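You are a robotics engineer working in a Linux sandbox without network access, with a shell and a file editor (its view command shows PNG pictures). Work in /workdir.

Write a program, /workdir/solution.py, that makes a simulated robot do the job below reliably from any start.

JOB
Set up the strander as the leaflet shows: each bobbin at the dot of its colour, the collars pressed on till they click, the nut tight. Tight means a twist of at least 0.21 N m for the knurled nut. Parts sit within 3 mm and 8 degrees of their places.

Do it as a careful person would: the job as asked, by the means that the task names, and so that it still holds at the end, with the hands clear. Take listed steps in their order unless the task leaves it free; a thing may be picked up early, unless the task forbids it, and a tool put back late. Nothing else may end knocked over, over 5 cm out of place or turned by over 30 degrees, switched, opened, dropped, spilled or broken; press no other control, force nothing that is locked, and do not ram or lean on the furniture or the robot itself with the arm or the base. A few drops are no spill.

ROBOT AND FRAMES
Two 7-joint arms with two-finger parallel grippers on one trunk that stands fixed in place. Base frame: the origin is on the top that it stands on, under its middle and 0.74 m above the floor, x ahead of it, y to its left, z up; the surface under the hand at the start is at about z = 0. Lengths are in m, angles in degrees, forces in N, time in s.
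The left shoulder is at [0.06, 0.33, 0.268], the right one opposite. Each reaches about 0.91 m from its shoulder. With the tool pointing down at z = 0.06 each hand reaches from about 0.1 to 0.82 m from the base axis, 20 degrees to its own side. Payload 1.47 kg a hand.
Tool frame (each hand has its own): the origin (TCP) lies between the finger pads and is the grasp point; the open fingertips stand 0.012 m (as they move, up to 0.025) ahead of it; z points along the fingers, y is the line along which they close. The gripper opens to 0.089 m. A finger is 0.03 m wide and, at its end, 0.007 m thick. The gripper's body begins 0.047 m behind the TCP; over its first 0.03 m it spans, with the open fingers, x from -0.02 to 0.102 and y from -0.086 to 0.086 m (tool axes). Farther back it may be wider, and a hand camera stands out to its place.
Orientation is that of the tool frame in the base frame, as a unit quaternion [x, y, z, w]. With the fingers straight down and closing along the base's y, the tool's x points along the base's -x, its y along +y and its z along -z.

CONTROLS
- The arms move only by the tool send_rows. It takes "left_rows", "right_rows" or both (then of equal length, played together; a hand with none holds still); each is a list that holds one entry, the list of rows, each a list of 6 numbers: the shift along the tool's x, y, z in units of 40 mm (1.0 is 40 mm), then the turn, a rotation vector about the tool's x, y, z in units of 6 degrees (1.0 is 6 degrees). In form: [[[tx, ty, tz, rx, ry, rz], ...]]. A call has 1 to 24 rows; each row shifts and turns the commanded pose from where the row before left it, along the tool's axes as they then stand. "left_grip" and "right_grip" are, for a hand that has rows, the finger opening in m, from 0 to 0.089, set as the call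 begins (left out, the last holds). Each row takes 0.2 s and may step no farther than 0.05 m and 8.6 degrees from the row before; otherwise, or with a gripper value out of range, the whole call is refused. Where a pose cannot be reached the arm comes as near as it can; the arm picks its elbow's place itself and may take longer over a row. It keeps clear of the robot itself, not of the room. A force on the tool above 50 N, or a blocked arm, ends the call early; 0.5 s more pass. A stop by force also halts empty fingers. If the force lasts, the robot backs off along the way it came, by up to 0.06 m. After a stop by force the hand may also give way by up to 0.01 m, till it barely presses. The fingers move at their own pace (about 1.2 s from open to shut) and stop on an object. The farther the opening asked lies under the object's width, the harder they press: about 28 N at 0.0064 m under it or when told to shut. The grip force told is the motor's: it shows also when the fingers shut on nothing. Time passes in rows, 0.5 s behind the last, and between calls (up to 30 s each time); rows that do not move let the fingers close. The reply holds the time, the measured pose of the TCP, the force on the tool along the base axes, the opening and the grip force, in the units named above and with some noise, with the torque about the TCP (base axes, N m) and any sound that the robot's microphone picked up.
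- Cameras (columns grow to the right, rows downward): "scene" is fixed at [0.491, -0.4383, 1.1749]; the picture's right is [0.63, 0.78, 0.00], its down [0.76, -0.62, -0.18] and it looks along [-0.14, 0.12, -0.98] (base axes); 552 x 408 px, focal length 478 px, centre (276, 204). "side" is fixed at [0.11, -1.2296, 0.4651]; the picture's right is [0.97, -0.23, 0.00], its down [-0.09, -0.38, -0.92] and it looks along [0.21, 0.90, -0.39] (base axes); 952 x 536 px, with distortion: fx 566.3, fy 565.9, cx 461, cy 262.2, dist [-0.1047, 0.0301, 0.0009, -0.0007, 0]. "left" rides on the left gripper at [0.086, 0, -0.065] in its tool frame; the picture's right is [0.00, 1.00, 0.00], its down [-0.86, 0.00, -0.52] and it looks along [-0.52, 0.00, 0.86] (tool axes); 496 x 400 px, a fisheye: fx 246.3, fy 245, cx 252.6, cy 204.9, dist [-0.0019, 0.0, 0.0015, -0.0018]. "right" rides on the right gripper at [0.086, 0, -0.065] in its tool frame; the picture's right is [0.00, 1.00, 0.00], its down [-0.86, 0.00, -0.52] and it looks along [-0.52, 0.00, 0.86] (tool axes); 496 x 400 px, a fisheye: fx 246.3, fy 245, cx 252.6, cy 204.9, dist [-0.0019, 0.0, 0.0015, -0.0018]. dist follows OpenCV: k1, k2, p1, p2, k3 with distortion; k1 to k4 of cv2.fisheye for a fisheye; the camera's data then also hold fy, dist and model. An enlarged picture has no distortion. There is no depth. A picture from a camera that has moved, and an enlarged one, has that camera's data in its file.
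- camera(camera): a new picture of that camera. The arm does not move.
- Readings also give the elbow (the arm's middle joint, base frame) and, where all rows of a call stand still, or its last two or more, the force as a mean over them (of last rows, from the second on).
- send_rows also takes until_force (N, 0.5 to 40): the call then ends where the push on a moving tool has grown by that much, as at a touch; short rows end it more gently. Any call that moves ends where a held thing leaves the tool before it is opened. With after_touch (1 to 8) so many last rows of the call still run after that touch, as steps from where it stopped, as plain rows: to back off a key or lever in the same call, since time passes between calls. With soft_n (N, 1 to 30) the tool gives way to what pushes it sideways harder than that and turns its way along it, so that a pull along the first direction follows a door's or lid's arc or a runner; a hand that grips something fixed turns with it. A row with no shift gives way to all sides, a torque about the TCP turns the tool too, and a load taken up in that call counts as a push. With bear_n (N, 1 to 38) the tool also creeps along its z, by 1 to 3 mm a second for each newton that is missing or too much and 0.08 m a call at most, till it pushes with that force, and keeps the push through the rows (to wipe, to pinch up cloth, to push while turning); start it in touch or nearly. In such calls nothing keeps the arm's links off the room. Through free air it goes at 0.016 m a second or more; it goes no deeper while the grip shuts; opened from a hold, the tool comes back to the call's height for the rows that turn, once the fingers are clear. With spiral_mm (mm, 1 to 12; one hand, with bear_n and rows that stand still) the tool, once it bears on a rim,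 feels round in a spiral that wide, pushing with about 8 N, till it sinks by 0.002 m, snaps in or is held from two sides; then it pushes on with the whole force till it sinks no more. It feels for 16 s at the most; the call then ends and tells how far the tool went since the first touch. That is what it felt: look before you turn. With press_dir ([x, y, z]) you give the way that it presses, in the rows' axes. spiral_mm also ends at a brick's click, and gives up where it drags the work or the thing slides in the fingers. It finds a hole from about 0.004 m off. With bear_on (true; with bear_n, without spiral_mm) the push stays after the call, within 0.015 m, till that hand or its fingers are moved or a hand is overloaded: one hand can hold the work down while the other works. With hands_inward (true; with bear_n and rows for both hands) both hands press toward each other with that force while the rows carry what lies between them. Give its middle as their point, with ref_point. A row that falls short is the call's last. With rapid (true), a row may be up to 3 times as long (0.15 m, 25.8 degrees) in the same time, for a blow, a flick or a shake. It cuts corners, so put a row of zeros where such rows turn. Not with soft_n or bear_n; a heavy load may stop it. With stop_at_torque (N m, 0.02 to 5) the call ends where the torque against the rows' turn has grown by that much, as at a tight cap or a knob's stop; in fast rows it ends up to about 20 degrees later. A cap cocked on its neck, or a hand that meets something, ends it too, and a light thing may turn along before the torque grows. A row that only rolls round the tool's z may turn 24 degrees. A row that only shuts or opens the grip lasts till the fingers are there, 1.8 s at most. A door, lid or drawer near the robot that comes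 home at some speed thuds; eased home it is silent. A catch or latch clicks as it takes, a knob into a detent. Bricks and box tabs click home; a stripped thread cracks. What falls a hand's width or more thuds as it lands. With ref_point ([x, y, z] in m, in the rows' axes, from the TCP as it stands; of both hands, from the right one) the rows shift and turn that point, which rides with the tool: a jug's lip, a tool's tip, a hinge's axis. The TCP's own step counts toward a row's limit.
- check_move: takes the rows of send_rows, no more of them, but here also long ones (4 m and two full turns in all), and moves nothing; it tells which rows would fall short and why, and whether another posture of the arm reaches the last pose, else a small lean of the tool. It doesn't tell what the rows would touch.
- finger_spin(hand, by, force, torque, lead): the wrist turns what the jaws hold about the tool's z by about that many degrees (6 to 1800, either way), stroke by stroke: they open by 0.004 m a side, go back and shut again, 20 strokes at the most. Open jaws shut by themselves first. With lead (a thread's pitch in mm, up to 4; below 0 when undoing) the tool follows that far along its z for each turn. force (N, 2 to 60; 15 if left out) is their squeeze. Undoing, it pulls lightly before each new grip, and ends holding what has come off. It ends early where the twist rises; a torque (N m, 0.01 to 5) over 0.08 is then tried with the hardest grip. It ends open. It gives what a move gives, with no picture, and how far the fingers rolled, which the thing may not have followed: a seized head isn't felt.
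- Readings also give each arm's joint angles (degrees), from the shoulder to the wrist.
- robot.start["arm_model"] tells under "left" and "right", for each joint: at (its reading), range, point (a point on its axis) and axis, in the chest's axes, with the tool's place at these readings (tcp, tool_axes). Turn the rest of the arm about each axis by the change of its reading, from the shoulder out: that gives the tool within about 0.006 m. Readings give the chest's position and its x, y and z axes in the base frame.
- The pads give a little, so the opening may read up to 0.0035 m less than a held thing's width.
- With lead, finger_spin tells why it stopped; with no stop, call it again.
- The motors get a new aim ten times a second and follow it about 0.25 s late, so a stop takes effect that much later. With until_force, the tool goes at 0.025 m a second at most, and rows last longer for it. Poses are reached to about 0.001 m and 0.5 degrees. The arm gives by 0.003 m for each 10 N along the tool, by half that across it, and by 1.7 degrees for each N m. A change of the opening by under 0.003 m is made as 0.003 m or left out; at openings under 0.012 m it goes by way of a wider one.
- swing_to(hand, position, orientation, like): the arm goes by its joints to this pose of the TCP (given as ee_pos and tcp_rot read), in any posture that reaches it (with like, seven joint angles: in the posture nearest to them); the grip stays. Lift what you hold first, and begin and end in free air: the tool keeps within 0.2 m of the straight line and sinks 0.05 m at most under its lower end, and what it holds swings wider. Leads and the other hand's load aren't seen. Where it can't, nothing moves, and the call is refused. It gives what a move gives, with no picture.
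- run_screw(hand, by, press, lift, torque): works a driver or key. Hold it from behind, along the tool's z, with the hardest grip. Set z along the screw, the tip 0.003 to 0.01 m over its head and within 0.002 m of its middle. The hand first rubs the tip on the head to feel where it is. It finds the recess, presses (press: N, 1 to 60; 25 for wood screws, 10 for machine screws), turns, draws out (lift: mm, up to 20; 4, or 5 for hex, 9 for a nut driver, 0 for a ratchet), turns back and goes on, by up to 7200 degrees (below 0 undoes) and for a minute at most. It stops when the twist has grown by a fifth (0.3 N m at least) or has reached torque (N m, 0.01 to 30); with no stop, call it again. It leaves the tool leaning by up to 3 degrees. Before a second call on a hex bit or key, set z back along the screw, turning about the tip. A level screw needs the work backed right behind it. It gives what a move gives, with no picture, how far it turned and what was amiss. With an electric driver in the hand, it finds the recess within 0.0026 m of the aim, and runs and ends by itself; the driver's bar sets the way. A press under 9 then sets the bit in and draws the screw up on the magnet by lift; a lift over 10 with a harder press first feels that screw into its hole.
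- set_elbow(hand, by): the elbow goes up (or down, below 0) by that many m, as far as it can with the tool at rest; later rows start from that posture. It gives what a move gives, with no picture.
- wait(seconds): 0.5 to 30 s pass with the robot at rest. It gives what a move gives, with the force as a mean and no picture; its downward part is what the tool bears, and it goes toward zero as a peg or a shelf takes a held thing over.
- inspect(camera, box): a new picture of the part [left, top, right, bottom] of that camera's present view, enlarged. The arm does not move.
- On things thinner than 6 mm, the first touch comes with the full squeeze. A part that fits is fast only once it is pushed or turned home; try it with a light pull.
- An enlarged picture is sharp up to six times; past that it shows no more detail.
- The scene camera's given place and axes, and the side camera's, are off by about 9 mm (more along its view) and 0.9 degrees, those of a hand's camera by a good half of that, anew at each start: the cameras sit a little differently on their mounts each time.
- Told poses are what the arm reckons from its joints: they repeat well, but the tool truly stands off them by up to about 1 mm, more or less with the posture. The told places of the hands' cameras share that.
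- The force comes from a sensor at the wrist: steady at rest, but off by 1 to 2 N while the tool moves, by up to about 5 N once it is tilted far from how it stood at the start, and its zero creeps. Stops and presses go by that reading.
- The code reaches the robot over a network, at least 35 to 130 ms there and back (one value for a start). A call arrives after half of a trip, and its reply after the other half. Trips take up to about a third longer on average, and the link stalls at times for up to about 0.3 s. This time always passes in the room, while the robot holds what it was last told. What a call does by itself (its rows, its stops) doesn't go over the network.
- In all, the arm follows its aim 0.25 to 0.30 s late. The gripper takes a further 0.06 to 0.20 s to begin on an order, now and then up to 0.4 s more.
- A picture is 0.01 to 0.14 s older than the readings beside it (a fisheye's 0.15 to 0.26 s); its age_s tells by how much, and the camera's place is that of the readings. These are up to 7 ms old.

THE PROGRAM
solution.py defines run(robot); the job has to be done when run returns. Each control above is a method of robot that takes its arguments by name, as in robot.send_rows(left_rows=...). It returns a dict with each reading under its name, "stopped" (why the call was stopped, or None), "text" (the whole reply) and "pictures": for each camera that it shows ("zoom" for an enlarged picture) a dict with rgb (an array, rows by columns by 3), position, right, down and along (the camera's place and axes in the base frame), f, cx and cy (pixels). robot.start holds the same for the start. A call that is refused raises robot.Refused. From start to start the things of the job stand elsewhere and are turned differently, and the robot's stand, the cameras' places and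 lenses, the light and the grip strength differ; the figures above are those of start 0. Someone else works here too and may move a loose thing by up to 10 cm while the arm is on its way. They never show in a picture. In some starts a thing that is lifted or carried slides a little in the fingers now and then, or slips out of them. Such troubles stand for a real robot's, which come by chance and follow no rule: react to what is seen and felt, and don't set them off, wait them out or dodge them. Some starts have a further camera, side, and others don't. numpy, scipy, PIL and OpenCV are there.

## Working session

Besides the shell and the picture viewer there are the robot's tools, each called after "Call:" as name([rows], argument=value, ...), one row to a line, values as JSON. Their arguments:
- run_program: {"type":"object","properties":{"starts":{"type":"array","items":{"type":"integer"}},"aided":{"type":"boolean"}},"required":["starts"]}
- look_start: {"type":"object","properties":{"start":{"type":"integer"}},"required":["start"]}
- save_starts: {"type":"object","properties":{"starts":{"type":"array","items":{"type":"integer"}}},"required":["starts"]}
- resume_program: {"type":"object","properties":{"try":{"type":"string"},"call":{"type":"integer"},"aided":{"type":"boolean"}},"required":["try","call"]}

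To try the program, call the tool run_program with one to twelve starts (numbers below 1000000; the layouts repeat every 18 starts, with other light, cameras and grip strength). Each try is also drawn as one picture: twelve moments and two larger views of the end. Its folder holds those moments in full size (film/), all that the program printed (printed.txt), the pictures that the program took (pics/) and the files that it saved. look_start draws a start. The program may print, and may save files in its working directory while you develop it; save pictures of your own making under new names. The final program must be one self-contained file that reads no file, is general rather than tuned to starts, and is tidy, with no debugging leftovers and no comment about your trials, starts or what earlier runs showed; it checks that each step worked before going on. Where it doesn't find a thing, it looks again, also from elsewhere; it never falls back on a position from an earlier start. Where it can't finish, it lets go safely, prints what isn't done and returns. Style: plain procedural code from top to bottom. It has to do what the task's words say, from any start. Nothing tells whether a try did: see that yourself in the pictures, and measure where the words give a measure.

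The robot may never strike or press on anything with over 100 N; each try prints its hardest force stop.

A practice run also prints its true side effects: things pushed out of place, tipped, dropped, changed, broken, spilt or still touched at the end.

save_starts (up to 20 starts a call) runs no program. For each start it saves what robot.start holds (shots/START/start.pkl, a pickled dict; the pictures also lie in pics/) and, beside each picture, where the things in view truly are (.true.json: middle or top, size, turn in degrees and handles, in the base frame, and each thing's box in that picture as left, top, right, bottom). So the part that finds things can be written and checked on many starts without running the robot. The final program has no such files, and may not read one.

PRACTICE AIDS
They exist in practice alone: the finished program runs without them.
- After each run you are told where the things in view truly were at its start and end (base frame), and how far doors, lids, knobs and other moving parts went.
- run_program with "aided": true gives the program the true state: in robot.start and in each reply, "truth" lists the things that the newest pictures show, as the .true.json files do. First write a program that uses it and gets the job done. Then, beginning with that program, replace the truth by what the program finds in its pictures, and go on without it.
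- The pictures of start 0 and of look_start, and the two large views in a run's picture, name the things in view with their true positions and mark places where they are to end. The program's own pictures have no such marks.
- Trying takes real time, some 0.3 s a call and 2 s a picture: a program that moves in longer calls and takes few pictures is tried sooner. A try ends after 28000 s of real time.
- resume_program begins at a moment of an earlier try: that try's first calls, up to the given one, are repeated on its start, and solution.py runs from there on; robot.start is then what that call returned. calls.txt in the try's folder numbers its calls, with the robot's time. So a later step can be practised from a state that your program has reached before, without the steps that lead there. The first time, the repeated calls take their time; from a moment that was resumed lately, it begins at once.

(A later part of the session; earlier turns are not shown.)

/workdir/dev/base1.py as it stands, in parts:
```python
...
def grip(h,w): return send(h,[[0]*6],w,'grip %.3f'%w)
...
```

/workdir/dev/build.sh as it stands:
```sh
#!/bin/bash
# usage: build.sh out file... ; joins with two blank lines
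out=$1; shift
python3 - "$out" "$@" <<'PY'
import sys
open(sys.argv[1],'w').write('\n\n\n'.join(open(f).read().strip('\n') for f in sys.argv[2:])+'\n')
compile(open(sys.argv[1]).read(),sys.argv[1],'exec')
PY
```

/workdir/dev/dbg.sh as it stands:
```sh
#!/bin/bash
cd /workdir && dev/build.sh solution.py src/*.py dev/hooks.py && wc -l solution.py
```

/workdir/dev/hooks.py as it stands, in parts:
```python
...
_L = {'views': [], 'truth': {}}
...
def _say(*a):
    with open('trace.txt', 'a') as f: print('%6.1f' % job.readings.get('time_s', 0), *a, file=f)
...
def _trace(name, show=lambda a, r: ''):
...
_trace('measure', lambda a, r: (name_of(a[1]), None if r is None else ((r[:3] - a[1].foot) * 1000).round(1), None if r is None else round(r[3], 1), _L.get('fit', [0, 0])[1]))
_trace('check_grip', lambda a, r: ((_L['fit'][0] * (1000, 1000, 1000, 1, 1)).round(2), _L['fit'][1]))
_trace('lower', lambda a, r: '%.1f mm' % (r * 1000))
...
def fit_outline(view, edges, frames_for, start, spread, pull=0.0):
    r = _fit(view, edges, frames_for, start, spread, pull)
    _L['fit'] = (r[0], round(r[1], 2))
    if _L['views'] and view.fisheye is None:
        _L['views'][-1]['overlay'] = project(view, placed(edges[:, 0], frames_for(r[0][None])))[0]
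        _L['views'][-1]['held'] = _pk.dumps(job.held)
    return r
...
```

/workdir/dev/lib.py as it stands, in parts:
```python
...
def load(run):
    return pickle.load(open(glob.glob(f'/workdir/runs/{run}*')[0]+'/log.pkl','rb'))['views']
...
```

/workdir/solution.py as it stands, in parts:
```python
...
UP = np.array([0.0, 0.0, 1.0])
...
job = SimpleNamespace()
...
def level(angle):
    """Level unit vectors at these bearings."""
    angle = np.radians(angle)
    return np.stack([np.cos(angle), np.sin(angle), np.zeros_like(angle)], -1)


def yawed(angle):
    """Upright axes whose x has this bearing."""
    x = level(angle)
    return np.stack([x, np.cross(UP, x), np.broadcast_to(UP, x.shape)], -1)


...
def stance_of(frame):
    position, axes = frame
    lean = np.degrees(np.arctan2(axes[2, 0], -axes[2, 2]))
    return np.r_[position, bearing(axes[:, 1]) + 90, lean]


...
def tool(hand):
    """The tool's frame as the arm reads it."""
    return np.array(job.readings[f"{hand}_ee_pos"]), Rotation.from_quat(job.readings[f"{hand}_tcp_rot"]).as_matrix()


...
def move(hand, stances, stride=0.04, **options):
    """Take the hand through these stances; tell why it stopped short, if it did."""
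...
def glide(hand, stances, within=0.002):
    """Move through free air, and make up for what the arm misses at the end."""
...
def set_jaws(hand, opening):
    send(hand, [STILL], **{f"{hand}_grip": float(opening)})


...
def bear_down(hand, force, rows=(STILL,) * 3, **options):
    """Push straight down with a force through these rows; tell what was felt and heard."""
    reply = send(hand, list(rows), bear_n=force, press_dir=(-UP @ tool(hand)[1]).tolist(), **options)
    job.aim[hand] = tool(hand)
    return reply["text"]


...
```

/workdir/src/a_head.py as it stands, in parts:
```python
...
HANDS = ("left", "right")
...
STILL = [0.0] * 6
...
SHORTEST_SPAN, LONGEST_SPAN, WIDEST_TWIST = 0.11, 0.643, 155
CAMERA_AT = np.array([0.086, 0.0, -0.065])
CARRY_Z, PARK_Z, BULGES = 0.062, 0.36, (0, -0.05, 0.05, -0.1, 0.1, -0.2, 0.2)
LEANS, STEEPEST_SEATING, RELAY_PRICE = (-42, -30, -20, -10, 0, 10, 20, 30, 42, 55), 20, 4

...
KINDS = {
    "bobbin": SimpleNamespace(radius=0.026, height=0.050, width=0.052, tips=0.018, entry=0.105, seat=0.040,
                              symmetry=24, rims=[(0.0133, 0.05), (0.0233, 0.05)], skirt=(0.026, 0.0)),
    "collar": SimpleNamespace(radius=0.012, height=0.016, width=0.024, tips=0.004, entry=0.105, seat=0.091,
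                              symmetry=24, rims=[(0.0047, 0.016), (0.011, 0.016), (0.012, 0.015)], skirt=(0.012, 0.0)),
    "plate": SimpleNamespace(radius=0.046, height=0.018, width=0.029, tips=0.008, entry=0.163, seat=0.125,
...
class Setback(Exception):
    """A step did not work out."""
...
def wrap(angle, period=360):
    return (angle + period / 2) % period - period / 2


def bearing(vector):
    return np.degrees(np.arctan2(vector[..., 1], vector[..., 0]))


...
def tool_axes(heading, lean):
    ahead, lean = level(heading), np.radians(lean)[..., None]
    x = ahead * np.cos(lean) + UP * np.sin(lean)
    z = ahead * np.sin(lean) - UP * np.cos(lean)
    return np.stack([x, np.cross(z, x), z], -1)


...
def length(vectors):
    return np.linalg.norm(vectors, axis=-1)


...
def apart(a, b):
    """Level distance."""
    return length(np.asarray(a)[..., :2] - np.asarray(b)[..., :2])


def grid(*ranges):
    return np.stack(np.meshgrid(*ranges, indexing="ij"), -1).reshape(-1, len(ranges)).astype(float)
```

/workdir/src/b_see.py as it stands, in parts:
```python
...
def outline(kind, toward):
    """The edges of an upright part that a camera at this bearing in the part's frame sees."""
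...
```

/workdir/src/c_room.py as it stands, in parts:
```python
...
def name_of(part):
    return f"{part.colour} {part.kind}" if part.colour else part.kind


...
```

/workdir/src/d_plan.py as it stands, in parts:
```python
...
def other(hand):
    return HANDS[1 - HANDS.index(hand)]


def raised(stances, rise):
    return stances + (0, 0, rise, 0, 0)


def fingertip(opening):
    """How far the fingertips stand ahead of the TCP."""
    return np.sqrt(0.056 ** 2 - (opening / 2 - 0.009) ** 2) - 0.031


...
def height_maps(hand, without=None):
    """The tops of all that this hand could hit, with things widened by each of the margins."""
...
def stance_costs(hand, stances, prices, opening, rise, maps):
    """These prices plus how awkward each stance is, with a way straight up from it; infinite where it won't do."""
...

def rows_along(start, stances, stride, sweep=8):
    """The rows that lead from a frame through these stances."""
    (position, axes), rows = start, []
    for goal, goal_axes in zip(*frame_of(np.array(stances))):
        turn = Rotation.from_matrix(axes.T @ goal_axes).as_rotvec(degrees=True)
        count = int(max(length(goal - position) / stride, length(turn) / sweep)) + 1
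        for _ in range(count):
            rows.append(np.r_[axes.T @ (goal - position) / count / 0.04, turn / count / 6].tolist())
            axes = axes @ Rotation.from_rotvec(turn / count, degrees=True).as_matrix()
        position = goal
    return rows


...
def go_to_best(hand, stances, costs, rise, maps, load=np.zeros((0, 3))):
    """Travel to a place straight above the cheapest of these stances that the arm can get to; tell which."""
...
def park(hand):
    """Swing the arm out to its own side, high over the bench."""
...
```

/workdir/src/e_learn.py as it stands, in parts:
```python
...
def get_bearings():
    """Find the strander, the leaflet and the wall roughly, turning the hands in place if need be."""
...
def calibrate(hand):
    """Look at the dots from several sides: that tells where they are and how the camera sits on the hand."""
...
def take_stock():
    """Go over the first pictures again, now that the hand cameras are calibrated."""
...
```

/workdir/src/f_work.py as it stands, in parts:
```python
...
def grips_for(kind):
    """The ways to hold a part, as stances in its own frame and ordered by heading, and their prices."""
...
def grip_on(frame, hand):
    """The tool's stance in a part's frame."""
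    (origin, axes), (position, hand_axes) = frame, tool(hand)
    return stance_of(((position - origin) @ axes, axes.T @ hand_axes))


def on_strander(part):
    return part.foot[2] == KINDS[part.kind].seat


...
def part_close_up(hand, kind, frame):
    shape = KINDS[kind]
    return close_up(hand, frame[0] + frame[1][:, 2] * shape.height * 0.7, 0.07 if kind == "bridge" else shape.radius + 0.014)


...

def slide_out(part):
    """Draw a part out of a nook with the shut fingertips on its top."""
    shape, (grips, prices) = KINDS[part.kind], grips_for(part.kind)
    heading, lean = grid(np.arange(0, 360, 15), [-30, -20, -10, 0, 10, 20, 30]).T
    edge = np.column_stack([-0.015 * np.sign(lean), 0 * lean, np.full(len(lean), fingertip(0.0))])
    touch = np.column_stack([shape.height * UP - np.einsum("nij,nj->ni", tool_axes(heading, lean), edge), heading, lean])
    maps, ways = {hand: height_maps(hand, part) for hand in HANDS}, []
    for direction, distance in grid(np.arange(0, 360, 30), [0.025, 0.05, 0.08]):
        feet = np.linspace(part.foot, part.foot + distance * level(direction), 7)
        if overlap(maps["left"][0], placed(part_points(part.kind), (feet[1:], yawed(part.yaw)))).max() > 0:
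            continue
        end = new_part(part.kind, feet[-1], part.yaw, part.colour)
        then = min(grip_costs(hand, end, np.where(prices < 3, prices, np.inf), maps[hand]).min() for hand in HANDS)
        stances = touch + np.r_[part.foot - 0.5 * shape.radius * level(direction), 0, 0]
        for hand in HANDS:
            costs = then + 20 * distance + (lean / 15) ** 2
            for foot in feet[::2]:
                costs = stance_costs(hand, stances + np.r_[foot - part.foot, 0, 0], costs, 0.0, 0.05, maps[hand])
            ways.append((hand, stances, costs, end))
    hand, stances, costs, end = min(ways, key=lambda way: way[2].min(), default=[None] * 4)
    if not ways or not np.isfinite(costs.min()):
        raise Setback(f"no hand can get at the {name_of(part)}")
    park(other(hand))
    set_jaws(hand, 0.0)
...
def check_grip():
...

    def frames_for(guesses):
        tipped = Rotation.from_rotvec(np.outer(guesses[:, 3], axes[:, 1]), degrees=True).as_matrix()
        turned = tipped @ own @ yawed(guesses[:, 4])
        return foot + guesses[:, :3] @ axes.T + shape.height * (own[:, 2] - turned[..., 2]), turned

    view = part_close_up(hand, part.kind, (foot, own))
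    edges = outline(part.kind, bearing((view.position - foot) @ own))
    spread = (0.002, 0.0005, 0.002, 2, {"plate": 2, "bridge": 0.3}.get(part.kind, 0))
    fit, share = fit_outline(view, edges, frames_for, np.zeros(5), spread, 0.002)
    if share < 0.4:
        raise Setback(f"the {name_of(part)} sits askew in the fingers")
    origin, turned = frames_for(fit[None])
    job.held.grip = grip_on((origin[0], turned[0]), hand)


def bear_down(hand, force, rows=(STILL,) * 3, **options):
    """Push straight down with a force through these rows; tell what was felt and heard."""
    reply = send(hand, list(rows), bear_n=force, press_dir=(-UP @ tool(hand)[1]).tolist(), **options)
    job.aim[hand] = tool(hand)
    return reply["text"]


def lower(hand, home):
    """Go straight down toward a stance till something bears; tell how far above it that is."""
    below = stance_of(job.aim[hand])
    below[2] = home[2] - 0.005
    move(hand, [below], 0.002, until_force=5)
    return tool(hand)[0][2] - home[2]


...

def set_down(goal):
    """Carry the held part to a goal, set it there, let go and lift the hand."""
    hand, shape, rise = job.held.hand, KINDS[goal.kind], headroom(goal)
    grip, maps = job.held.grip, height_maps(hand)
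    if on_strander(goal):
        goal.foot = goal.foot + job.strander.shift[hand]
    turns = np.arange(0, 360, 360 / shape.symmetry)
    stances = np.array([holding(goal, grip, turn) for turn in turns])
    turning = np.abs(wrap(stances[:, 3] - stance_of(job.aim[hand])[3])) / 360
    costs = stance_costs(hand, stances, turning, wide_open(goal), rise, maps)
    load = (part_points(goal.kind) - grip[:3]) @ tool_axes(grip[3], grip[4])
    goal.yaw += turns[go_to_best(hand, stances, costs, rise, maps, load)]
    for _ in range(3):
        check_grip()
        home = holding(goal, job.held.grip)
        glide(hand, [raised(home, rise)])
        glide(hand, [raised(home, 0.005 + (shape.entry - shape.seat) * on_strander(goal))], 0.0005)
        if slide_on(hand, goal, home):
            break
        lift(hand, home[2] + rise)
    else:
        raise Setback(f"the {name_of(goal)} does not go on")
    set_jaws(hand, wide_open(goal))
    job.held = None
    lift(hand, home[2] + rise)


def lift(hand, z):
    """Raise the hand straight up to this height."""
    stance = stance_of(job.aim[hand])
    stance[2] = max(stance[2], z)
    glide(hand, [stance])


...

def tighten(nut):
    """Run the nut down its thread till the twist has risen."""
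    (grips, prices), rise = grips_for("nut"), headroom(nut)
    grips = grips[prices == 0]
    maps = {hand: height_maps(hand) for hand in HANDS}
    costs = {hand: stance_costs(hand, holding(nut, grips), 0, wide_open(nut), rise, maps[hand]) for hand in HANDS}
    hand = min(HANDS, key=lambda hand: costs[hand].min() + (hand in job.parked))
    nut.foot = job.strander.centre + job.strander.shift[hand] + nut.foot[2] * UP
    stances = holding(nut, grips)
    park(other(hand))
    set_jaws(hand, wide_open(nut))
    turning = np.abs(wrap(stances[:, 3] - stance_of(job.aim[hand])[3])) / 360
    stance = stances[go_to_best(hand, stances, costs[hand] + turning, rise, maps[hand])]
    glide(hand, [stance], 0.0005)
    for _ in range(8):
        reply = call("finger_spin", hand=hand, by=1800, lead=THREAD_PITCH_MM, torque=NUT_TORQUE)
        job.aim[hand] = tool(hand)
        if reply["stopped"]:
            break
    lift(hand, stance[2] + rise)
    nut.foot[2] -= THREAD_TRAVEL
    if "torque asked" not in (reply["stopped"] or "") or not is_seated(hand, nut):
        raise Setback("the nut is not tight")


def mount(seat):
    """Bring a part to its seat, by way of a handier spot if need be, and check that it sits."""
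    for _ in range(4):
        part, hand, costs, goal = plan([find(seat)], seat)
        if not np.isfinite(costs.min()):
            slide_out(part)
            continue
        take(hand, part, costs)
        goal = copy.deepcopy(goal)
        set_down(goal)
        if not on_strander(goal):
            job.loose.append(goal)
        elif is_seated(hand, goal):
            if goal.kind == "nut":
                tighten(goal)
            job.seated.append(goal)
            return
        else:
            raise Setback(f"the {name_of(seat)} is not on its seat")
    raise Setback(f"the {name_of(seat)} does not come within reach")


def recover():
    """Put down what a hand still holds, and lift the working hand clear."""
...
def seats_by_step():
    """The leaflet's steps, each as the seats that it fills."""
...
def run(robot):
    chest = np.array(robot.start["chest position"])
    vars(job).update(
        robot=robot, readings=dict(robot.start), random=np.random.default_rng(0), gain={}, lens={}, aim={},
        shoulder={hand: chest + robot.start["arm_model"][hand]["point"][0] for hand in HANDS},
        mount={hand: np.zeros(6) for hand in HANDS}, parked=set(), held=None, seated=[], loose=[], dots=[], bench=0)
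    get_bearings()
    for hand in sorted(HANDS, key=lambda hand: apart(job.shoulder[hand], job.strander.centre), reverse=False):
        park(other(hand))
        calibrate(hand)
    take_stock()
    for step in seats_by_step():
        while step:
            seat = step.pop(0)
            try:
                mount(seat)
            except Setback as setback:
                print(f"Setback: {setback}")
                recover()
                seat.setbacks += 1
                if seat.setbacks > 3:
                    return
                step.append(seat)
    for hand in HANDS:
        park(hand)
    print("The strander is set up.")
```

Call:
resume_program(try="013_start7", call=427)

```text
start 7: the program ran to its end; ended at 737 s after 84 calls; force stops 0; side effects: sc collar5 is still touched; picture: runs/014_start7/film.png
truly, at the start (base frame, m): red core bobbin middle [0.545, 0.342, 0.025], turned 169.0 degrees; blue core bobbin middle [0.107, 0.153, 0.025], turned -117.0 degrees; yellow core bobbin middle [0.27, 0.258, 0.025], turned 171.0 degrees; green core bobbin middle [0.389, 0.383, 0.025], turned 171.0 degrees; brown core bobbin middle [0.284, 0.371, 0.025], turned 104.0 degrees; white core bobbin middle [0.378, 0.251, 0.025], turned 94.0 degrees; lay plate middle [0.53, -0.253, 0.009], turned -78.0 degrees; die bridge middle [0.141, -0.13, 0.008], turned 81.0 degrees; closing die middle [0.301, -0.456, 0.011], turned -52.0 degrees; locking collar middle [0.252, -0.147, 0.008], turned -126.0 degrees; locking collar middle [0.307, -0.199, 0.008], turned 143.0 degrees; locking collar middle [0.258, -0.316, 0.008], turned -171.0 degrees; locking collar middle [0.306, -0.138, 0.008], turned -180.0 degrees; locking collar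 middle [0.257, -0.237, 0.008], turned -162.0 degrees; locking collar middle [0.397, -0.235, 0.008], turned 105.0 degrees; knurled nut middle [0.498, -0.371, 0.011], turned 46.0 degrees
truly, at the end (base frame, m): red core bobbin middle [0.237, 0.05, 0.065], turned -41.0 degrees; blue core bobbin middle [0.281, -0.026, 0.065], turned -148.0 degrees; yellow core bobbin middle [0.368, -0.026, 0.065], turned 169.0 degrees; green core bobbin middle [0.414, 0.05, 0.065], turned 168.0 degrees; brown core bobbin middle [0.37, 0.126, 0.065], turned 88.0 degrees; white core bobbin middle [0.28, 0.126, 0.065], turned -85.0 degrees; lay plate middle [0.53, -0.253, 0.009], turned -78.0 degrees; die bridge middle [0.141, -0.13, 0.008], turned 81.0 degrees; closing die middle [0.301, -0.456, 0.011], turned -52.0 degrees; locking collar middle [0.252, -0.147, 0.008], turned -126.0 degrees; locking collar middle [0.307, -0.199, 0.008], turned 143.0 degrees; locking collar middle [0.258, -0.316, 0.008], turned -171.0 degrees; locking collar middle [0.306, -0.138, 0.008], turned -180.0 degrees; locking collar middle [0.257, -0.237, 0.008], turned -162.0 degrees; locking collar middle [0.281, 0.126, 0.1], turned 106.0 degrees; knurled nut middle [0.498, -0.371, 0.011], turned 46.0 degrees
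free x -0.6 y -0.6 foot 111.7 F [-0.7 -0.   0.5] []
(0, 0) x 0.1 y 0.1 foot 94.6 F [-0.8  0.1  0.5] []
(1, 0) x 0.5 y -0.1 foot 102.3 F [-1.1 -0.1  0.3] []
(-1, 0) x -1.1 y 0.2 foot 103.3 F [-0.3 -0.5  0.7] []
(2, 0) x 1.2 y 0.1 foot 103.4 F [-1.  -0.1  0.5] []
(-2, 0) x -2.3 y 0.0 foot 105.1 F [-0.9 -0.1  0.9] []
(3, 0) x 3.3 y 0.5 foot 105.1 F [-0.8 -0.1  1. ] []
(-3, 0) x -3.0 y -0.3 foot 105.0 F [-0.8 -0.1  0.8] []
(0, 1) x 0.1 y 0.7 foot 102.0 F [-0.7 -0.6  0.7] []
(0, -1) x -0.3 y -0.8 foot 103.1 F [-0.4  0.6  0.7] []
(0, 2) x -0.3 y 2.1 foot 104.9 F [-0.6 -0.5  0.8] []
(0, -2) x -0.2 y -1.7 foot 103.9 F [-0.8  0.4  0.6] []
(0, 3) x 0.2 y 3.3 foot 105.0 F [-0.9 -0.2  1.1] []
(0, -3) x -0.5 y -2.4 foot 105.2 F [-0.6 -0.1  1. ] []
107.0 x 0.0 y -0.2 foot 106.5 F [-0.6 -0.3  0.4] []
105.5 x 0.0 y -0.2 foot 105.7 F [-0.7 -0.2  0.4] []
104.0 x 0.0 y -0.2 foot 104.4 F [-0.7 -0.2  0.7] []
102.5 x 0.6 y -0.0 foot 102.3 F [-0.7 -0.   0.5] []
101.0 x 0.5 y -0.2 foot 101.1 F [-0.7 -0.3  0.4] []
99.5 x 0.3 y -0.2 foot 99.0 F [-1.  -0.1  0.3] []
98.0 x 0.4 y -0.4 foot 97.7 F [-0.6 -0.3  0.5] []
96.5 x 0.1 y -0.0 foot 96.6 F [-0.8 -0.1  0.5] []
95.0 x -0.0 y -0.3 foot 94.4 F [-0.9 -0.2  0.5] []
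93.5 x 0.1 y -0.5 foot 93.2 F [-0.6 -0.3  0.6] []
92.0 x 0.1 y -0.5 foot 92.2 F [-0.8 -0.1  0.5] []
90.5 x 0.6 y -0.2 foot 91.9 F [-2.  -0.5  4.7] []
89.0 x 0.6 y -0.2 foot 91.8 F [-4.4 -1.3  8. ] []
87.5 x 0.7 y 0.0 foot 91.7 F [-5.7 -1.5 10.7] []
86.0 x 0.7 y 0.0 foot 91.6 F [-8.3 -2.6 15.7] []
84.5 x 0.8 y 0.0 foot 91.3 F [-8.8 -2.9 17.6] []
83.0 x 1.1 y 0.0 foot 90.6 F [-9.  -3.1 18.5] []
81.5 x 1.3 y 0.2 foot 89.7 F [-7.6 -3.4 20. ] []
```

```bash
cd /workdir; cat > dev/z_exp1.py <<'E'
def run(robot):
    np.set_printoptions(precision=4, suppress=True, linewidth=200)
    vars(job).update(robot=robot, readings=dict(robot.start), aim={})
    h='left'; job.aim[h]=tool(h)
    sp=np.array([0.28125,0.1258,0.])
    st=lambda dx,dy,z: np.r_[sp+UP*(z+0.0287)+dx*level(-60.)+dy*level(30.),-60,0]
    glide(h,[st(0,0,0.112)],0.0005)
    def show(tag):
        p=tool(h)[0]; r=job.readings
        d=p-sp
        print(tag,'t %.0f x %.1f y %.1f foot %.1f'%(r['time_s'],d@level(-60.)*1e3,d@level(30.)*1e3,(p[2]-0.0287)*1e3),stance_of(tool(h))[3:].round(1),'F',np.round(np.array(r[h+'_ft_force'])@yawed(-60.),1),'T',np.round(np.array(r[h+'_ft_torque'])@yawed(-60.),3),[l[:170] for l in r['text'].split('\n') if l and not l.startswith(('left_', 'right_', 'chest', 'time_s', 'right joints', 'left joints', 'truth'))])
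    def out():
        job.aim[h]=tool(h); s=stance_of(tool(h)); s[2]=0.108+0.0287; move(h,[s])
    show('free')
    print(list(job.readings))
    for dx,dy in [(1.7,0),(-1.7,0),(0,1.7)]:
        glide(h,[st(dx/1e3,dy/1e3,0.108)],0.0005)
        move(h,[st(dx/1e3,dy/1e3,0.094)],0.001,soft_n=2)
        show(('soft',dx,dy)); out()
    for dx,dy in [(1.7,0),(-1.7,0),(0,1.7)]:
        glide(h,[st(dx/1e3,dy/1e3,0.108)],0.0005)
        move(h,[st(dx/1e3,dy/1e3,0.094)],0.001,until_force=9)
        show(('hard',dx,dy)); out()
    for dx,dy in [(1.7,0),(0,1.7),(3,0),(-3,0),(0,3.5)]:
        glide(h,[st(dx/1e3,dy/1e3,0.108)],0.0005)
        move(h,[st(dx/1e3,dy/1e3,0.094)],0.001,until_force=2.5)
        show(('touch',dx,dy))
        bear_down(h,8,spiral_mm=4)
        show(('spiral',dx,dy)); out()
    glide(h,[st(0,0,0.108)],0.0005)
    move(h,[st(0,0,0.088)],0.002,until_force=6); show('down')
    set_jaws(h,0.034)
    glide(h,[st(0,0,0.112)]); set_jaws(h,0.0); show('shut')
    move(h,[st(0,0,0.095)],0.002,until_force=3); show('touch')
    for f in (8,12,16,20,24,28,32,36):
        t=bear_down(h,f); show(f)
        if 'snap' in t: break
    job.aim[h]=tool(h); s=stance_of(tool(h)); s[2]+=0.03; move(h,[s])
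E
dev/build.sh solution.py src/*.py dev/z_exp1.py
```

```text
(no output)
```

Call:
resume_program(try="013_start7", call=427)

```text
start 7: the program ran to its end; ended at 758 s after 78 calls; force stops 0; side effects: none; picture: runs/015_start7/film.png
truly, at the start (base frame, m): red core bobbin middle [0.545, 0.342, 0.025], turned 169.0 degrees; blue core bobbin middle [0.107, 0.153, 0.025], turned -117.0 degrees; yellow core bobbin middle [0.27, 0.258, 0.025], turned 171.0 degrees; green core bobbin middle [0.389, 0.383, 0.025], turned 171.0 degrees; brown core bobbin middle [0.284, 0.371, 0.025], turned 104.0 degrees; white core bobbin middle [0.378, 0.251, 0.025], turned 94.0 degrees; lay plate middle [0.53, -0.253, 0.009], turned -78.0 degrees; die bridge middle [0.141, -0.13, 0.008], turned 81.0 degrees; closing die middle [0.301, -0.456, 0.011], turned -52.0 degrees; locking collar middle [0.252, -0.147, 0.008], turned -126.0 degrees; locking collar middle [0.307, -0.199, 0.008], turned 143.0 degrees; locking collar middle [0.258, -0.316, 0.008], turned -171.0 degrees; locking collar middle [0.306, -0.138, 0.008], turned -180.0 degrees; locking collar middle [0.257, -0.237, 0.008], turned -162.0 degrees; locking collar middle [0.397, -0.235, 0.008], turned 105.0 degrees; knurled nut middle [0.498, -0.371, 0.011], turned 46.0 degrees
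truly, at the end (base frame, m): red core bobbin middle [0.237, 0.05, 0.065], turned -41.0 degrees; blue core bobbin middle [0.281, -0.026, 0.065], turned -148.0 degrees; yellow core bobbin middle [0.368, -0.026, 0.065], turned 169.0 degrees; green core bobbin middle [0.414, 0.05, 0.065], turned 168.0 degrees; brown core bobbin middle [0.37, 0.126, 0.065], turned 88.0 degrees; white core bobbin middle [0.28, 0.126, 0.065], turned -85.0 degrees; lay plate middle [0.53, -0.253, 0.009], turned -78.0 degrees; die bridge middle [0.141, -0.13, 0.008], turned 81.0 degrees; closing die middle [0.301, -0.456, 0.011], turned -52.0 degrees; locking collar middle [0.252, -0.147, 0.008], turned -126.0 degrees; locking collar middle [0.307, -0.199, 0.008], turned 143.0 degrees; locking collar middle [0.258, -0.316, 0.008], turned -171.0 degrees; locking collar middle [0.306, -0.138, 0.008], turned -180.0 degrees; locking collar middle [0.257, -0.237, 0.008], turned -162.0 degrees; locking collar middle [0.281, 0.126, 0.099], turned 107.0 degrees; knurled nut middle [0.498, -0.371, 0.011], turned 46.0 degrees
ouch: [-0.0017, 0.003, -0.009]', 'stopped in row 3 (left hand): it sank and bears again, or is held from two sides; the commanded pose is now the measured one']
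('touch', -3, 0) t 726 x -2.4 y -0.1 foot 105.3 [-60.   -0.1] F [-0.7 -0.2  1.1] T [ 0.021 -0.104 -0.01 ] ["stopped in row 5 (left hand): the force on the tool changed by as much as was asked; the commanded pose now lies on the row's line, as far along as the tool got"]
('spiral', -3, 0) t 732 x 0.0 y 0.4 foot 94.7 [-60.    0.5] F [ 0.2 -0.   1.2] T [ 0.04 -0.15  0.  ] ['the left tool went since the first touch: [0.0011, -0.0017, -0.0105]', 'stopped in row 3 (left hand): it sank and bears again, or is held from two sides; the commanded pose is now the measured one']
('touch', 0, 3.5) t 736 x -0.0 y 3.2 foot 104.7 [-60.    0.1] F [-0.7 -0.3  0.9] T [ 0.024 -0.118 -0.01 ] ["stopped in row 6 (left hand): the force on the tool changed by as much as was asked; the commanded pose now lies on the row's line, as far along as the tool got"]
('spiral', 0, 3.5) t 741 x -0.3 y 0.3 foot 94.1 [-60.4   0.3] F [-0.3 -0.4  1.1] T [ 0.053 -0.169  0.   ] ['the left tool went since the first touch: [-0.0026, -0.0013, -0.0107]', 'stopped in row 3 (left hand): it sank and bears again, or is held from two sides; the commanded pose is now the measured one']
down t 745 x 0.0 y 0.3 foot 94.2 [-59.9  -0.2] F [-0.9  0.1  1. ] T [ 0.009 -0.144 -0.01 ] ["stopped in row 9 (left hand): the force on the tool changed by as much as was asked; the commanded pose now lies on the row's line, as far along as the tool got"]
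shut t 748 x 0.5 y -0.2 foot 112.2 [-59.8   0.2] F [-0.9 -0.2  0.7] T [ 0.045 -0.142  0.   ] []
touch t 750 x 0.6 y -0.0 foot 103.8 [-59.8   0.2] F [-0.8 -0.4  1.3] T [ 0.039 -0.092 -0.01 ] ["stopped in row 7 (left hand): the force on the tool changed by as much as was asked; the commanded pose now lies on the row's line, as far along as the tool got"]
8 t 751 x 1.1 y 0.2 foot 103.7 [-59.9   0.3] F [-2.7 -1.8  9.1] T [-0.015 -0.026  0.   ] []
12 t 752 x 1.0 y 0.3 foot 103.3 [-59.9   0.2] F [-5.4 -2.7 14.5] T [-0.032  0.065  0.   ] []
16 t 754 x 1.0 y 0.3 foot 103.2 [-59.9   0.2] F [-6.6 -0.8 16.5] T [ 0.024  0.102 -0.01 ] []
20 t 755 x 1.1 y 0.2 foot 103.2 [-59.9   0.2] F [-8.9 -1.4 21.3] T [ 0.014  0.165 -0.01 ] []
24 t 756 x 1.1 y 0.2 foot 103.1 [-59.9   0.1] F [-10.3  -1.8  23.7] T [-0.007  0.189 -0.02 ] []
28 t 757 x 1.0 y 0.7 foot 102.6 [-59.9   0.1] F [-12.9  -2.7  29.1] T [-0.019  0.288  0.01 ] ['heard: snap']
```

```bash
cd /workdir; head -16 runs/015_start7/printed.txt | cut -c1-330
```

```text
free t 650 x -0.3 y -0.2 foot 111.9 [-59.7  -0.1] F [-1.  -0.1  0.6] T [ 0.027 -0.154  0.   ] []
['stopped', 'text', 'time_s', 'left_ee_pos', 'left_tcp_rot', 'left_ft_force', 'left_ft_torque', 'left_grip_width', 'left_gripper_force', 'left_joint angles', 'left_elbow', 'right_ee_pos', 'right_tcp_rot', 'right_ft_force', 'right_ft_torque', 'right_grip_width', 'right_gripper_force', 'right_joint angles', 'right_elbow', 'chest p
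('soft', 1.7, 0) t 657 x -0.3 y 0.1 foot 93.0 [-60.3  -0. ] F [-0.4  0.   0.6] T [-0.007 -0.112  0.   ] []
('soft', -1.7, 0) t 665 x -0.4 y 0.1 foot 93.1 [-60.3   0.3] F [ 0.2 -0.1  0.5] T [ 0.014 -0.135  0.   ] []
('soft', 0, 1.7) t 672 x -0.3 y 0.2 foot 94.3 [-60.3  -0.1] F [ 0.6 -0.2  0.6] T [ 0.011 -0.122  0.   ] []
('hard', 1.7, 0) t 678 x 2.1 y -0.4 foot 104.9 [-60.3  -0.2] F [-1.1 -0.4  0.8] T [ 0.013 -0.077  0.   ] ["stopped in row 9 (left hand): the force on the tool changed by as much as was asked; the commanded pose now lies on the row's line, as far along as the tool got"]
('hard', -1.7, 0) t 686 x -0.8 y -0.3 foot 94.5 [-59.7   0.5] F [ 2.8 -0.1  1.9] T [ 0.025 -0.176 -0.01 ] []
('hard', 0, 1.7) t 692 x -0.5 y 0.8 foot 102.6 [-60.3  -0.2] F [-1.  -0.8  1. ] T [-0.013 -0.143  0.   ] ["stopped in row 9 (left hand): the force on the tool changed by as much as was asked; the commanded pose now lies on the row's line, as far along as the tool got"]
('touch', 1.7, 0) t 698 x 2.2 y -0.0 foot 105.3 [-59.8   0.3] F [-0.9 -0.1  1. ] T [ 0.019 -0.127 -0.01 ] ["stopped in row 5 (left hand): the force on the tool changed by as much as was asked; the commanded pose now lies on the row's line, as far along as the tool got"]
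('spiral', 1.7, 0) t 705 x -0.5 y -0.1 foot 94.4 [-60.3   1. ] F [-0.1  0.3  1.2] T [ 0.035 -0.159  0.   ] ['the left tool went since the first touch: [-0.0019, 0.0025, -0.0109]', 'stopped in row 3 (left hand): it sank and bears again, or is held from two sides; the commanded pose is now the measured one']
('touch', 0, 1.7) t 709 x 0.4 y 1.1 foot 102.6 [-60.3  -0. ] F [-0.4 -0.7  0.7] T [ 0.011 -0.122  0.   ] ["stopped in row 8 (left hand): the force on the tool changed by as much as was asked; the commanded pose now lies on the row's line, as far along as the tool got"]
('spiral', 0, 1.7) t 711 x -0.1 y 0.0 foot 94.6 [-60.3   0.4] F [-0.3 -0.4  1.2] T [ 0.019 -0.127 -0.01 ] ['the left tool went since the first touch: [-0.0012, 0.0005, -0.0074]', 'stopped in row 3 (left hand): it sank and bears again, or is held from two sides; the commanded pose is now the measured one']
('touch', 3, 0) t 715 x 3.1 y -0.1 foot 104.2 [-60.3  -0.3] F [-0.7 -0.3  1.2] T [ 0.021 -0.104  0.   ] ["stopped in row 7 (left hand): the force on the tool changed by as much as was asked; the commanded pose now lies on the row's line, as far along as the tool got"]
('spiral', 3, 0) t 721 x 0.1 y -0.1 foot 94.8 [-60.3   0.9] F [-0.2  0.   1.2] T [ 0.012 -0.18  -0.01 ] ['the left tool went since the first touch: [-0.0017, 0.003, -0.009]', 'stopped in row 3 (left hand): it sank and bears again, or is held from two sides; the commanded pose is now the measured one']
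('touch', -3, 0) t 726 x -2.4 y -0.1 foot 105.3 [-60.   -0.1] F [-0.7 -0.2  1.1] T [ 0.021 -0.104 -0.01 ] ["stopped in row 5 (left hand): the force on the tool changed by as much as was asked; the commanded pose now lies on the row's line, as far along as the tool got"]
('spiral', -3, 0) t 732 x 0.0 y 0.4 foot 94.7 [-60.    0.5] F [ 0.2 -0.   1.2] T [ 0.04 -0.15  0.  ] ['the left tool went since the first touch: [0.0011, -0.0017, -0.0105]', 'stopped in row 3 (left hand): it sank and bears again, or is held from two sides; the commanded pose is now the measured one']
```

```bash
cd /workdir; python3 - <<'E'
import re
p='src/f_work.py'; s=open(p).read()
def sub(a,b,new):
    global s
    i=s.index(a); j=s.index(b,i) if b else len(s)
    s=s[:i]+new+s[j:]
sub('def slide_out(part):','    maps, ways =','''def touch_stances(point):
    """Stances in which the shut fingertips touch a point from above."""
    heading, lean = grid(np.arange(0, 360, 15), [-30, -20, -10, 0, 10, 20, 30]).T
    edge = np.column_stack([-0.015 * np.sign(lean), 0 * lean, np.full(len(lean), fingertip(0.0))])
    return np.column_stack([point - np.einsum("nij,nj->ni", tool_axes(heading, lean), edge), heading, lean])


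def slide_out(part):
    """Draw a part out of a nook with the shut fingertips on its top."""
    shape, (grips, prices) = KINDS[part.kind], grips_for(part.kind)
''')
s=s.replace('''        stances = touch + np.r_[part.foot - 0.5 * shape.radius * level(direction), 0, 0]
''','''        stances = touch_stances(part.foot + shape.height * UP - 0.5 * shape.radius * level(direction))
''').replace("costs = then + 20 * distance + (lean / 15) ** 2","costs = then + 20 * distance + (stances[:, 4] / 15) ** 2")
sub('    def frames_for(guesses):\n        tipped','def bear_down','''    def frames_for(guesses):
        tipped = Rotation.from_rotvec(np.outer(guesses[:, 2], axes[:, 1]), degrees=True).as_matrix()
        turned = tipped @ own @ yawed(guesses[:, 3])
        slid = guesses[:, :2] @ np.array([-UP, axes[:, 1]])
        return foot + slid + (shape.tips + 0.006) * (own[:, 2] - turned[..., 2]), turned

    view = part_close_up(hand, part.kind, (foot, own))
    edges = outline(part.kind, bearing((view.position - foot) @ own))
    spread = (0.003, 0.0005, 2, {"plate": 2, "bridge": 0.3}.get(part.kind, 0))
    fit, share = fit_outline(view, edges, frames_for, np.zeros(4), spread, 0.002)
    if share < 0.5:
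        raise Setback(f"the {name_of(part)} sits askew in the fingers")
    origin, turned = frames_for(np.where(np.abs(fit) > (0.001, 0.001, 2, 1), fit, 0)[None])
    job.held.grip = grip_on((origin[0], turned[0]), hand)


''')
sub('def lower(hand, home):','def set_down','''def lower(hand, home, force=5):
    """Go down toward a stance, giving way sideways, till something bears; tell how far above it that is."""
    below = stance_of(job.aim[hand])
    below[2] = home[2] - 0.004
    move(hand, [below], 0.003, until_force=force, soft_n=2)
    job.aim[hand] = tool(hand)
    return tool(hand)[0][2] - home[2]


def slide_on(hand, goal, home):
    """Lower the held part on to its place, feeling for the way in if it catches; tell if it got there."""
    travel = KINDS[goal.kind].entry - KINDS[goal.kind].seat
    left = lower(hand, home)
    if not on_strander(goal):
        return left < 0.005
    if left > travel - 0.004:
        bear_down(hand, 8, spiral_mm=4)
        left = lower(hand, home)
    if 0.004 < left < travel - 0.004:
        left = lower(hand, home, 10)
    return left < 0.004


''')
sub('def tighten(nut):','    """Run the nut','''def turning(hand, stances):
    """The price of turning the hand to these stances."""
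    return np.abs(wrap(stances[:, 3] - stance_of(job.aim[hand])[3])) / 360


def press_home(hand, collar):
    """Press a collar down with the shut fingertips till it clicks, easing off what pushes sideways."""
    maps, stances = height_maps(hand), touch_stances(collar.foot + (KINDS["collar"].height + 0.001) * UP)
    costs = stance_costs(hand, stances, (stances[:, 4] / 8) ** 2 + turning(hand, stances), 0.0, 0.02, maps)
    set_jaws(hand, 0.0)
    stance = stances[go_to_best(hand, stances, costs, 0.02, maps)]
    glide(hand, [raised(stance, 0.004)], 0.001)
    unloaded, clicked = force_on(hand), False
    for push in (8, 14, 20, 25, 30, 34, 38):
        position, axes = job.aim[hand]
        eased = position + (force_on(hand) - unloaded) * (1, 1, 0) * SIDEWAYS_GIVE
        clicked = "snap" in bear_down(hand, push, rows_along(job.aim[hand], [stance_of((eased, axes))], 0.01) + [STILL] * 2)
        if clicked:
            break
    lift(hand, stance[2] + 0.02)
    if not clicked:
        raise Setback("the collar does not click")


def tighten(nut):
''')
s=s.replace('''    turning = np.abs(wrap(stances[:, 3] - stance_of(job.aim[hand])[3])) / 360
    costs = stance_costs(hand, stances, turning,''','''    costs = stance_costs(hand, stances, turning(hand, stances),''')
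s=s.replace('''    turning = np.abs(wrap(stances[:, 3] - stance_of(job.aim[hand])[3])) / 360
    stance = stances[go_to_best(hand, stances, costs[hand] + turning,''','''    stance = stances[go_to_best(hand, stances, costs[hand] + turning(hand, stances),''')
s=s.replace('''            if goal.kind == "nut":
                tighten(goal)
''','''            if goal.kind == "collar":
                press_home(hand, goal)
            if goal.kind == "nut":
                tighten(goal)
''')
sub('def run(robot):',None,'''def prepare():
    """Learn where things are and what is to be done."""
    get_bearings()
    for hand in sorted(HANDS, key=lambda hand: apart(job.shoulder[hand], job.strander.centre)):
        park(other(hand))
        calibrate(hand)
    take_stock()
    job.steps = seats_by_step()


def assemble():
    """Fill the seats step by step; a seat that gives trouble waits till the others of its step are filled."""
    for step in job.steps:
        while step:
            seat = step[0]
            try:
                mount(seat)
                step.pop(0)
            except Setback as setback:
                print(f"Setback: {setback}.")
                seat.setbacks += 1
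                if seat.setbacks > 3:
                    raise
                step.append(step.pop(0))
                recover()


def run(robot):
    chest = np.array(robot.start["chest position"])
    vars(job).update(
        robot=robot, readings=dict(robot.start), random=np.random.default_rng(0), gain={}, lens={}, aim={},
        shoulder={hand: chest + robot.start["arm_model"][hand]["point"][0] for hand in HANDS},
        mount={hand: np.zeros(6) for hand in HANDS}, parked=set(), held=None, seated=[], loose=[], dots=[], bench=0)
    prepare()
    assemble()
    for hand in HANDS:
        park(hand)
    print("The strander is set up.")
''')
open(p,'w').write(s)
p='src/d_plan.py'; s=open(p).read()
s=s.replace('''def rows_along(''','''def force_on(hand):
    return np.array(job.readings[f"{hand}_ft_force"])


def rows_along(''',1)
open(p,'w').write(s)
p='src/a_head.py'; s=open(p).read()
s=s.replace("CAMERA_AT = np.array([0.086, 0.0, -0.065])\n","CAMERA_AT = np.array([0.086, 0.0, -0.065])\nSIDEWAYS_GIVE = 0.00015\n")
open(p,'w').write(s)

p='dev/hooks.py'; s=open(p).read()
s=s.replace("""_trace('check_grip', lambda a, r: ((_L['fit'][0] * (1000, 1000, 1000, 1, 1)).round(2), _L['fit'][1]))""",
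"""def _true_held():
    h = job.held; p, ax = tool(h.hand); own = ax @ tool_axes(h.grip[3], h.grip[4]).T
    mid = p - own @ h.grip[:3] + own[:, 2] * KINDS[h.part.kind].height / 2
    T = [t for t in (_L['views'][-1]['truth'] or []) if h.part.kind in t['name'] and length(t['centre'] - mid) < 0.03]
    return [('true-believed (tool)', (((t['centre'] - mid) @ ax) * 1000).round(1), t['tilt']) for t in T]
_trace('check_grip', lambda a, r: (name_of(job.held.part), (_L['fit'][0] * ([1000] * (len(_L['fit'][0]) - 2) + [1, 1])).round(1), _L['fit'][1], _true_held()))
_trace('press_home')
_trace('tighten')
_trace('slide_out')
import os as _os
_mount, _n = mount, [0]
def mount(seat):
    _n[0] += 1
    _pk.dump({k: v for k, v in vars(job).items() if k not in ('robot', 'overviews', 'readings')} | {'t': job.readings['time_s']}, open('state%02d.pkl' % _n[0], 'wb'))
    _say('---- state', _n[0], name_of(seat))
    return _mount(seat)
_prepare = prepare
def prepare():
    if job.readings['time_s'] < 1:
        return _prepare()
    vars(job).update(_pk.load(open('/workdir/dev/resume.pkl', 'rb')))
""")
s=s.replace("""shoulder={hand""","shoulder={hand")
s=s.replace("""def run(robot):
    try:""","""def run(robot):
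    if robot.start['time_s'] > 1:
        robot.start.update(_pk.load(open('/workdir/shots/0/start.pkl', 'rb')) | {k: v for k, v in robot.start.items()})
    try:""")
open(p,'w').write(s)
E
cat > dev/res.sh <<'E'
#!/bin/bash
# res.sh RUN N : prepare resume from state N; prints try and call
d=$(ls -d /workdir/runs/$1*); cp $d/state$(printf %02d $2).pkl /workdir/dev/resume.pkl
python3 - $d <<'PY'
import pickle,sys
t=pickle.load(open('/workdir/dev/resume.pkl','rb'))['t']
L=[l.split() for l in open(sys.argv[1]+'/calls.txt') if l[0].isdigit()]
c=[l for l in L if abs(float(l[1])-t)<0.051 and l[3]!='check_move']
print(sys.argv[1].split('/')[-1],t,c)
PY
E
chmod +x dev/res.sh; ls shots/0; dev/dbg.sh
```

```text
pics
start.pkl
1453 solution.py
```

Call:
run_program(starts=[7,2], aided=true)

```text
start 7: the program ran to its end; ended at 1773 s after 1279 calls; force stops 0; side effects: none; picture: runs/016_start7/film.png
truly, at the start (base frame, m): red core bobbin middle [0.545, 0.342, 0.025], turned 169.0 degrees; blue core bobbin middle [0.107, 0.153, 0.025], turned -117.0 degrees; yellow core bobbin middle [0.27, 0.258, 0.025], turned 171.0 degrees; green core bobbin middle [0.389, 0.383, 0.025], turned 171.0 degrees; brown core bobbin middle [0.284, 0.371, 0.025], turned 104.0 degrees; white core bobbin middle [0.378, 0.251, 0.025], turned 94.0 degrees; lay plate middle [0.53, -0.253, 0.009], turned -78.0 degrees; die bridge middle [0.141, -0.13, 0.008], turned 81.0 degrees; closing die middle [0.301, -0.456, 0.011], turned -52.0 degrees; locking collar middle [0.252, -0.147, 0.008], turned -126.0 degrees; locking collar middle [0.307, -0.199, 0.008], turned 143.0 degrees; locking collar middle [0.258, -0.316, 0.008], turned -171.0 degrees; locking collar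 middle [0.306, -0.138, 0.008], turned -180.0 degrees; locking collar middle [0.257, -0.237, 0.008], turned -162.0 degrees; locking collar middle [0.397, -0.235, 0.008], turned 105.0 degrees; knurled nut middle [0.498, -0.371, 0.011], turned 46.0 degrees
truly, at the end (base frame, m): red core bobbin middle [0.238, 0.05, 0.065], turned -41.0 degrees; blue core bobbin middle [0.282, -0.026, 0.065], turned -147.0 degrees; yellow core bobbin middle [0.368, -0.026, 0.065], turned 171.0 degrees; green core bobbin middle [0.413, 0.05, 0.065], turned 170.0 degrees; brown core bobbin middle [0.369, 0.125, 0.065], turned 104.0 degrees; white core bobbin middle [0.281, 0.126, 0.065], turned 124.0 degrees; lay plate middle [0.325, 0.05, 0.134], turned -90.0 degrees; die bridge middle [0.325, 0.047, 0.193], turned 82.0 degrees; closing die middle [0.301, -0.456, 0.011], turned -52.0 degrees; locking collar middle [0.413, 0.05, 0.099], turned -127.0 degrees; locking collar middle [0.281, -0.026, 0.099], turned 158.0 degrees; locking collar middle [0.237, 0.05, 0.099], turned -176.0 degrees; locking collar middle [0.369, 0.126, 0.099], turned 179.0 degrees; locking collar middle [0.369, -0.026, 0.099], turned -162.0 degrees; locking collar middle [0.281, 0.126, 0.099], turned 105.0 degrees; knurled nut middle [0.325, 0.05, 0.153], turned 28.0 degrees
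Setback: the bridge is not to be found.
Setback: the bridge is not on its seat.
Setback: the bridge is not to be found.
Setback: the bridge is not to be found.
Traceback (most recent call last):
  File "solution.py", line 1448, in run
    _run(robot)
    ~~~~^^^^^^^
  File "solution.py", line 1356, in run
    assemble()
    ~~~~~~~~^^
  File "solution.py", line 1338, in assemble
    mount(seat)
    ~~~~~^^^^^^
  File "solution.py", line 1397, in g
    r = f(*a, **k)
  File "solution.py", line 1424, in mount
    return _mount(seat)
  File "solution.py", line 1274, in mount
    part, hand, costs, goal = plan([find(seat)], seat)
                                    ~~~~^^^^^^
  File "solution.py", line 1045, in find
    raise Setback(f"the {name_of(seat)} is not to be found")
<run_path>.Setback: the bridge is not to be found

real 1334 s, robot 1773 s

start 2: the program ran to its end; ended at 949 s after 955 calls; force stops 0; side effects: none; picture: runs/016_start2/film.png
truly, at the start (base frame, m): red core bobbin middle [0.421, 0.155, 0.025], turned 151.0 degrees; blue core bobbin middle [0.233, 0.125, 0.025], turned -145.0 degrees; yellow core bobbin middle [0.347, 0.313, 0.025], turned -119.0 degrees; green core bobbin middle [0.586, 0.277, 0.025], turned -120.0 degrees; brown core bobbin middle [0.219, 0.272, 0.025], turned 3.0 degrees; white core bobbin middle [0.333, 0.212, 0.025], turned -117.0 degrees; lay plate middle [0.451, -0.234, 0.009], turned 11.0 degrees; die bridge middle [0.327, -0.555, 0.008], turned -157.0 degrees; closing die middle [0.363, -0.426, 0.011], turned -140.0 degrees; locking collar middle [0.184, -0.094, 0.008], turned 123.0 degrees; locking collar middle [0.184, -0.269, 0.008], turned 37.0 degrees; locking collar middle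 [0.29, -0.369, 0.008], turned 172.0 degrees; locking collar middle [0.304, -0.238, 0.008], turned 160.0 degrees; locking collar middle [0.297, -0.294, 0.008], turned 149.0 degrees; locking collar middle [0.353, -0.298, 0.008], turned 145.0 degrees; knurled nut middle [0.488, -0.346, 0.011], turned 22.0 degrees
truly, at the end (base frame, m): red core bobbin middle [0.237, -0.049, 0.065], turned 121.0 degrees; blue core bobbin middle [0.281, -0.126, 0.065], turned -145.0 degrees; yellow core bobbin middle [0.369, -0.126, 0.065], turned -119.0 degrees; green core bobbin middle [0.413, -0.051, 0.065], turned -163.0 degrees; brown core bobbin middle [0.369, 0.026, 0.065], turned 2.0 degrees; white core bobbin middle [0.281, 0.026, 0.065], turned -127.0 degrees; lay plate middle [0.451, -0.234, 0.009], turned 11.0 degrees; die bridge middle [0.327, -0.555, 0.008], turned -157.0 degrees; closing die middle [0.363, -0.426, 0.011], turned -140.0 degrees; locking collar middle [0.369, -0.126, 0.099], turned 123.0 degrees; locking collar middle [0.184, -0.269, 0.008], turned 37.0 degrees; locking collar middle [0.281, -0.126, 0.099], turned 173.0 degrees; locking collar middle [0.304, -0.238, 0.008], turned 160.0 degrees; locking collar middle [0.237, -0.05, 0.099], turned 149.0 degrees; locking collar middle [0.281, 0.026, 0.099], turned 160.0 degrees; knurled nut middle [0.488, -0.346, 0.011], turned 22.0 degrees
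Setback: the left hand was stopped in row 1 (left hand): the held thing left the tool; the commanded pose is now the measured one.
Setback: the right hand finds no way.
Setback: the white bobbin is not where it was.
Setback: the right hand was stopped in row 3 (right hand): the arm was blocked (forearm on something outside); the commanded pose is now the measured one.
Setback: the left hand finds no way.
Setback: the left hand finds no way.
Setback: the left hand finds no way.
Setback: the left hand finds no way.
Setback: the left hand finds no way.
Setback: the left hand finds no way.
Setback: the left hand finds no way.
Setback: the left hand finds no way.
Setback: the left hand finds no way.
Traceback (most recent call last):
  File "solution.py", line 1448, in run
    _run(robot)
    ~~~~^^^^^^^
  File "solution.py", line 1356, in run
    assemble()
    ~~~~~~~~^^
  File "solution.py", line 1338, in assemble
    mount(seat)
    ~~~~~^^^^^^
  File "solution.py", line 1397, in g
    r = f(*a, **k)
  File "solution.py", line 1424, in mount
    return _mount(seat)
  File "solution.py", line 1274, in mount
    part, hand, costs, goal = plan([find(seat)], seat)
                                    ~~~~^^^^^^
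  File "solution.py", line 1037, in find
    look_at(part.foot, hands, 0.27, holding(part, grips_for(part.kind)[0])[costs.argmin(), 3])
    ~~~~~~~^^^^^^^^^^^^^^^^^^^^^^^^^^^^^^^^^^^^^^^^^^^^^^^^^^^^^^^^^^^^^^^^^^^^^^^^^^^^^^^^^^^
  File "solution.py", line 1397, in g
    r = f(*a, **k)
  File "solution.py", line 921, in look_at
    go_to_best(hand, stances, costs, 0, maps)
    ~~~~~~~~~~^^^^^^^^^^^^^^^^^^^^^^^^^^^^^^^
  File "solution.py", line 762, in go_to_best
    raise Setback(f"the {hand} hand finds no way")
<run_path>.Setback: the left hand finds no way

real 1011 s, robot 947 s
```

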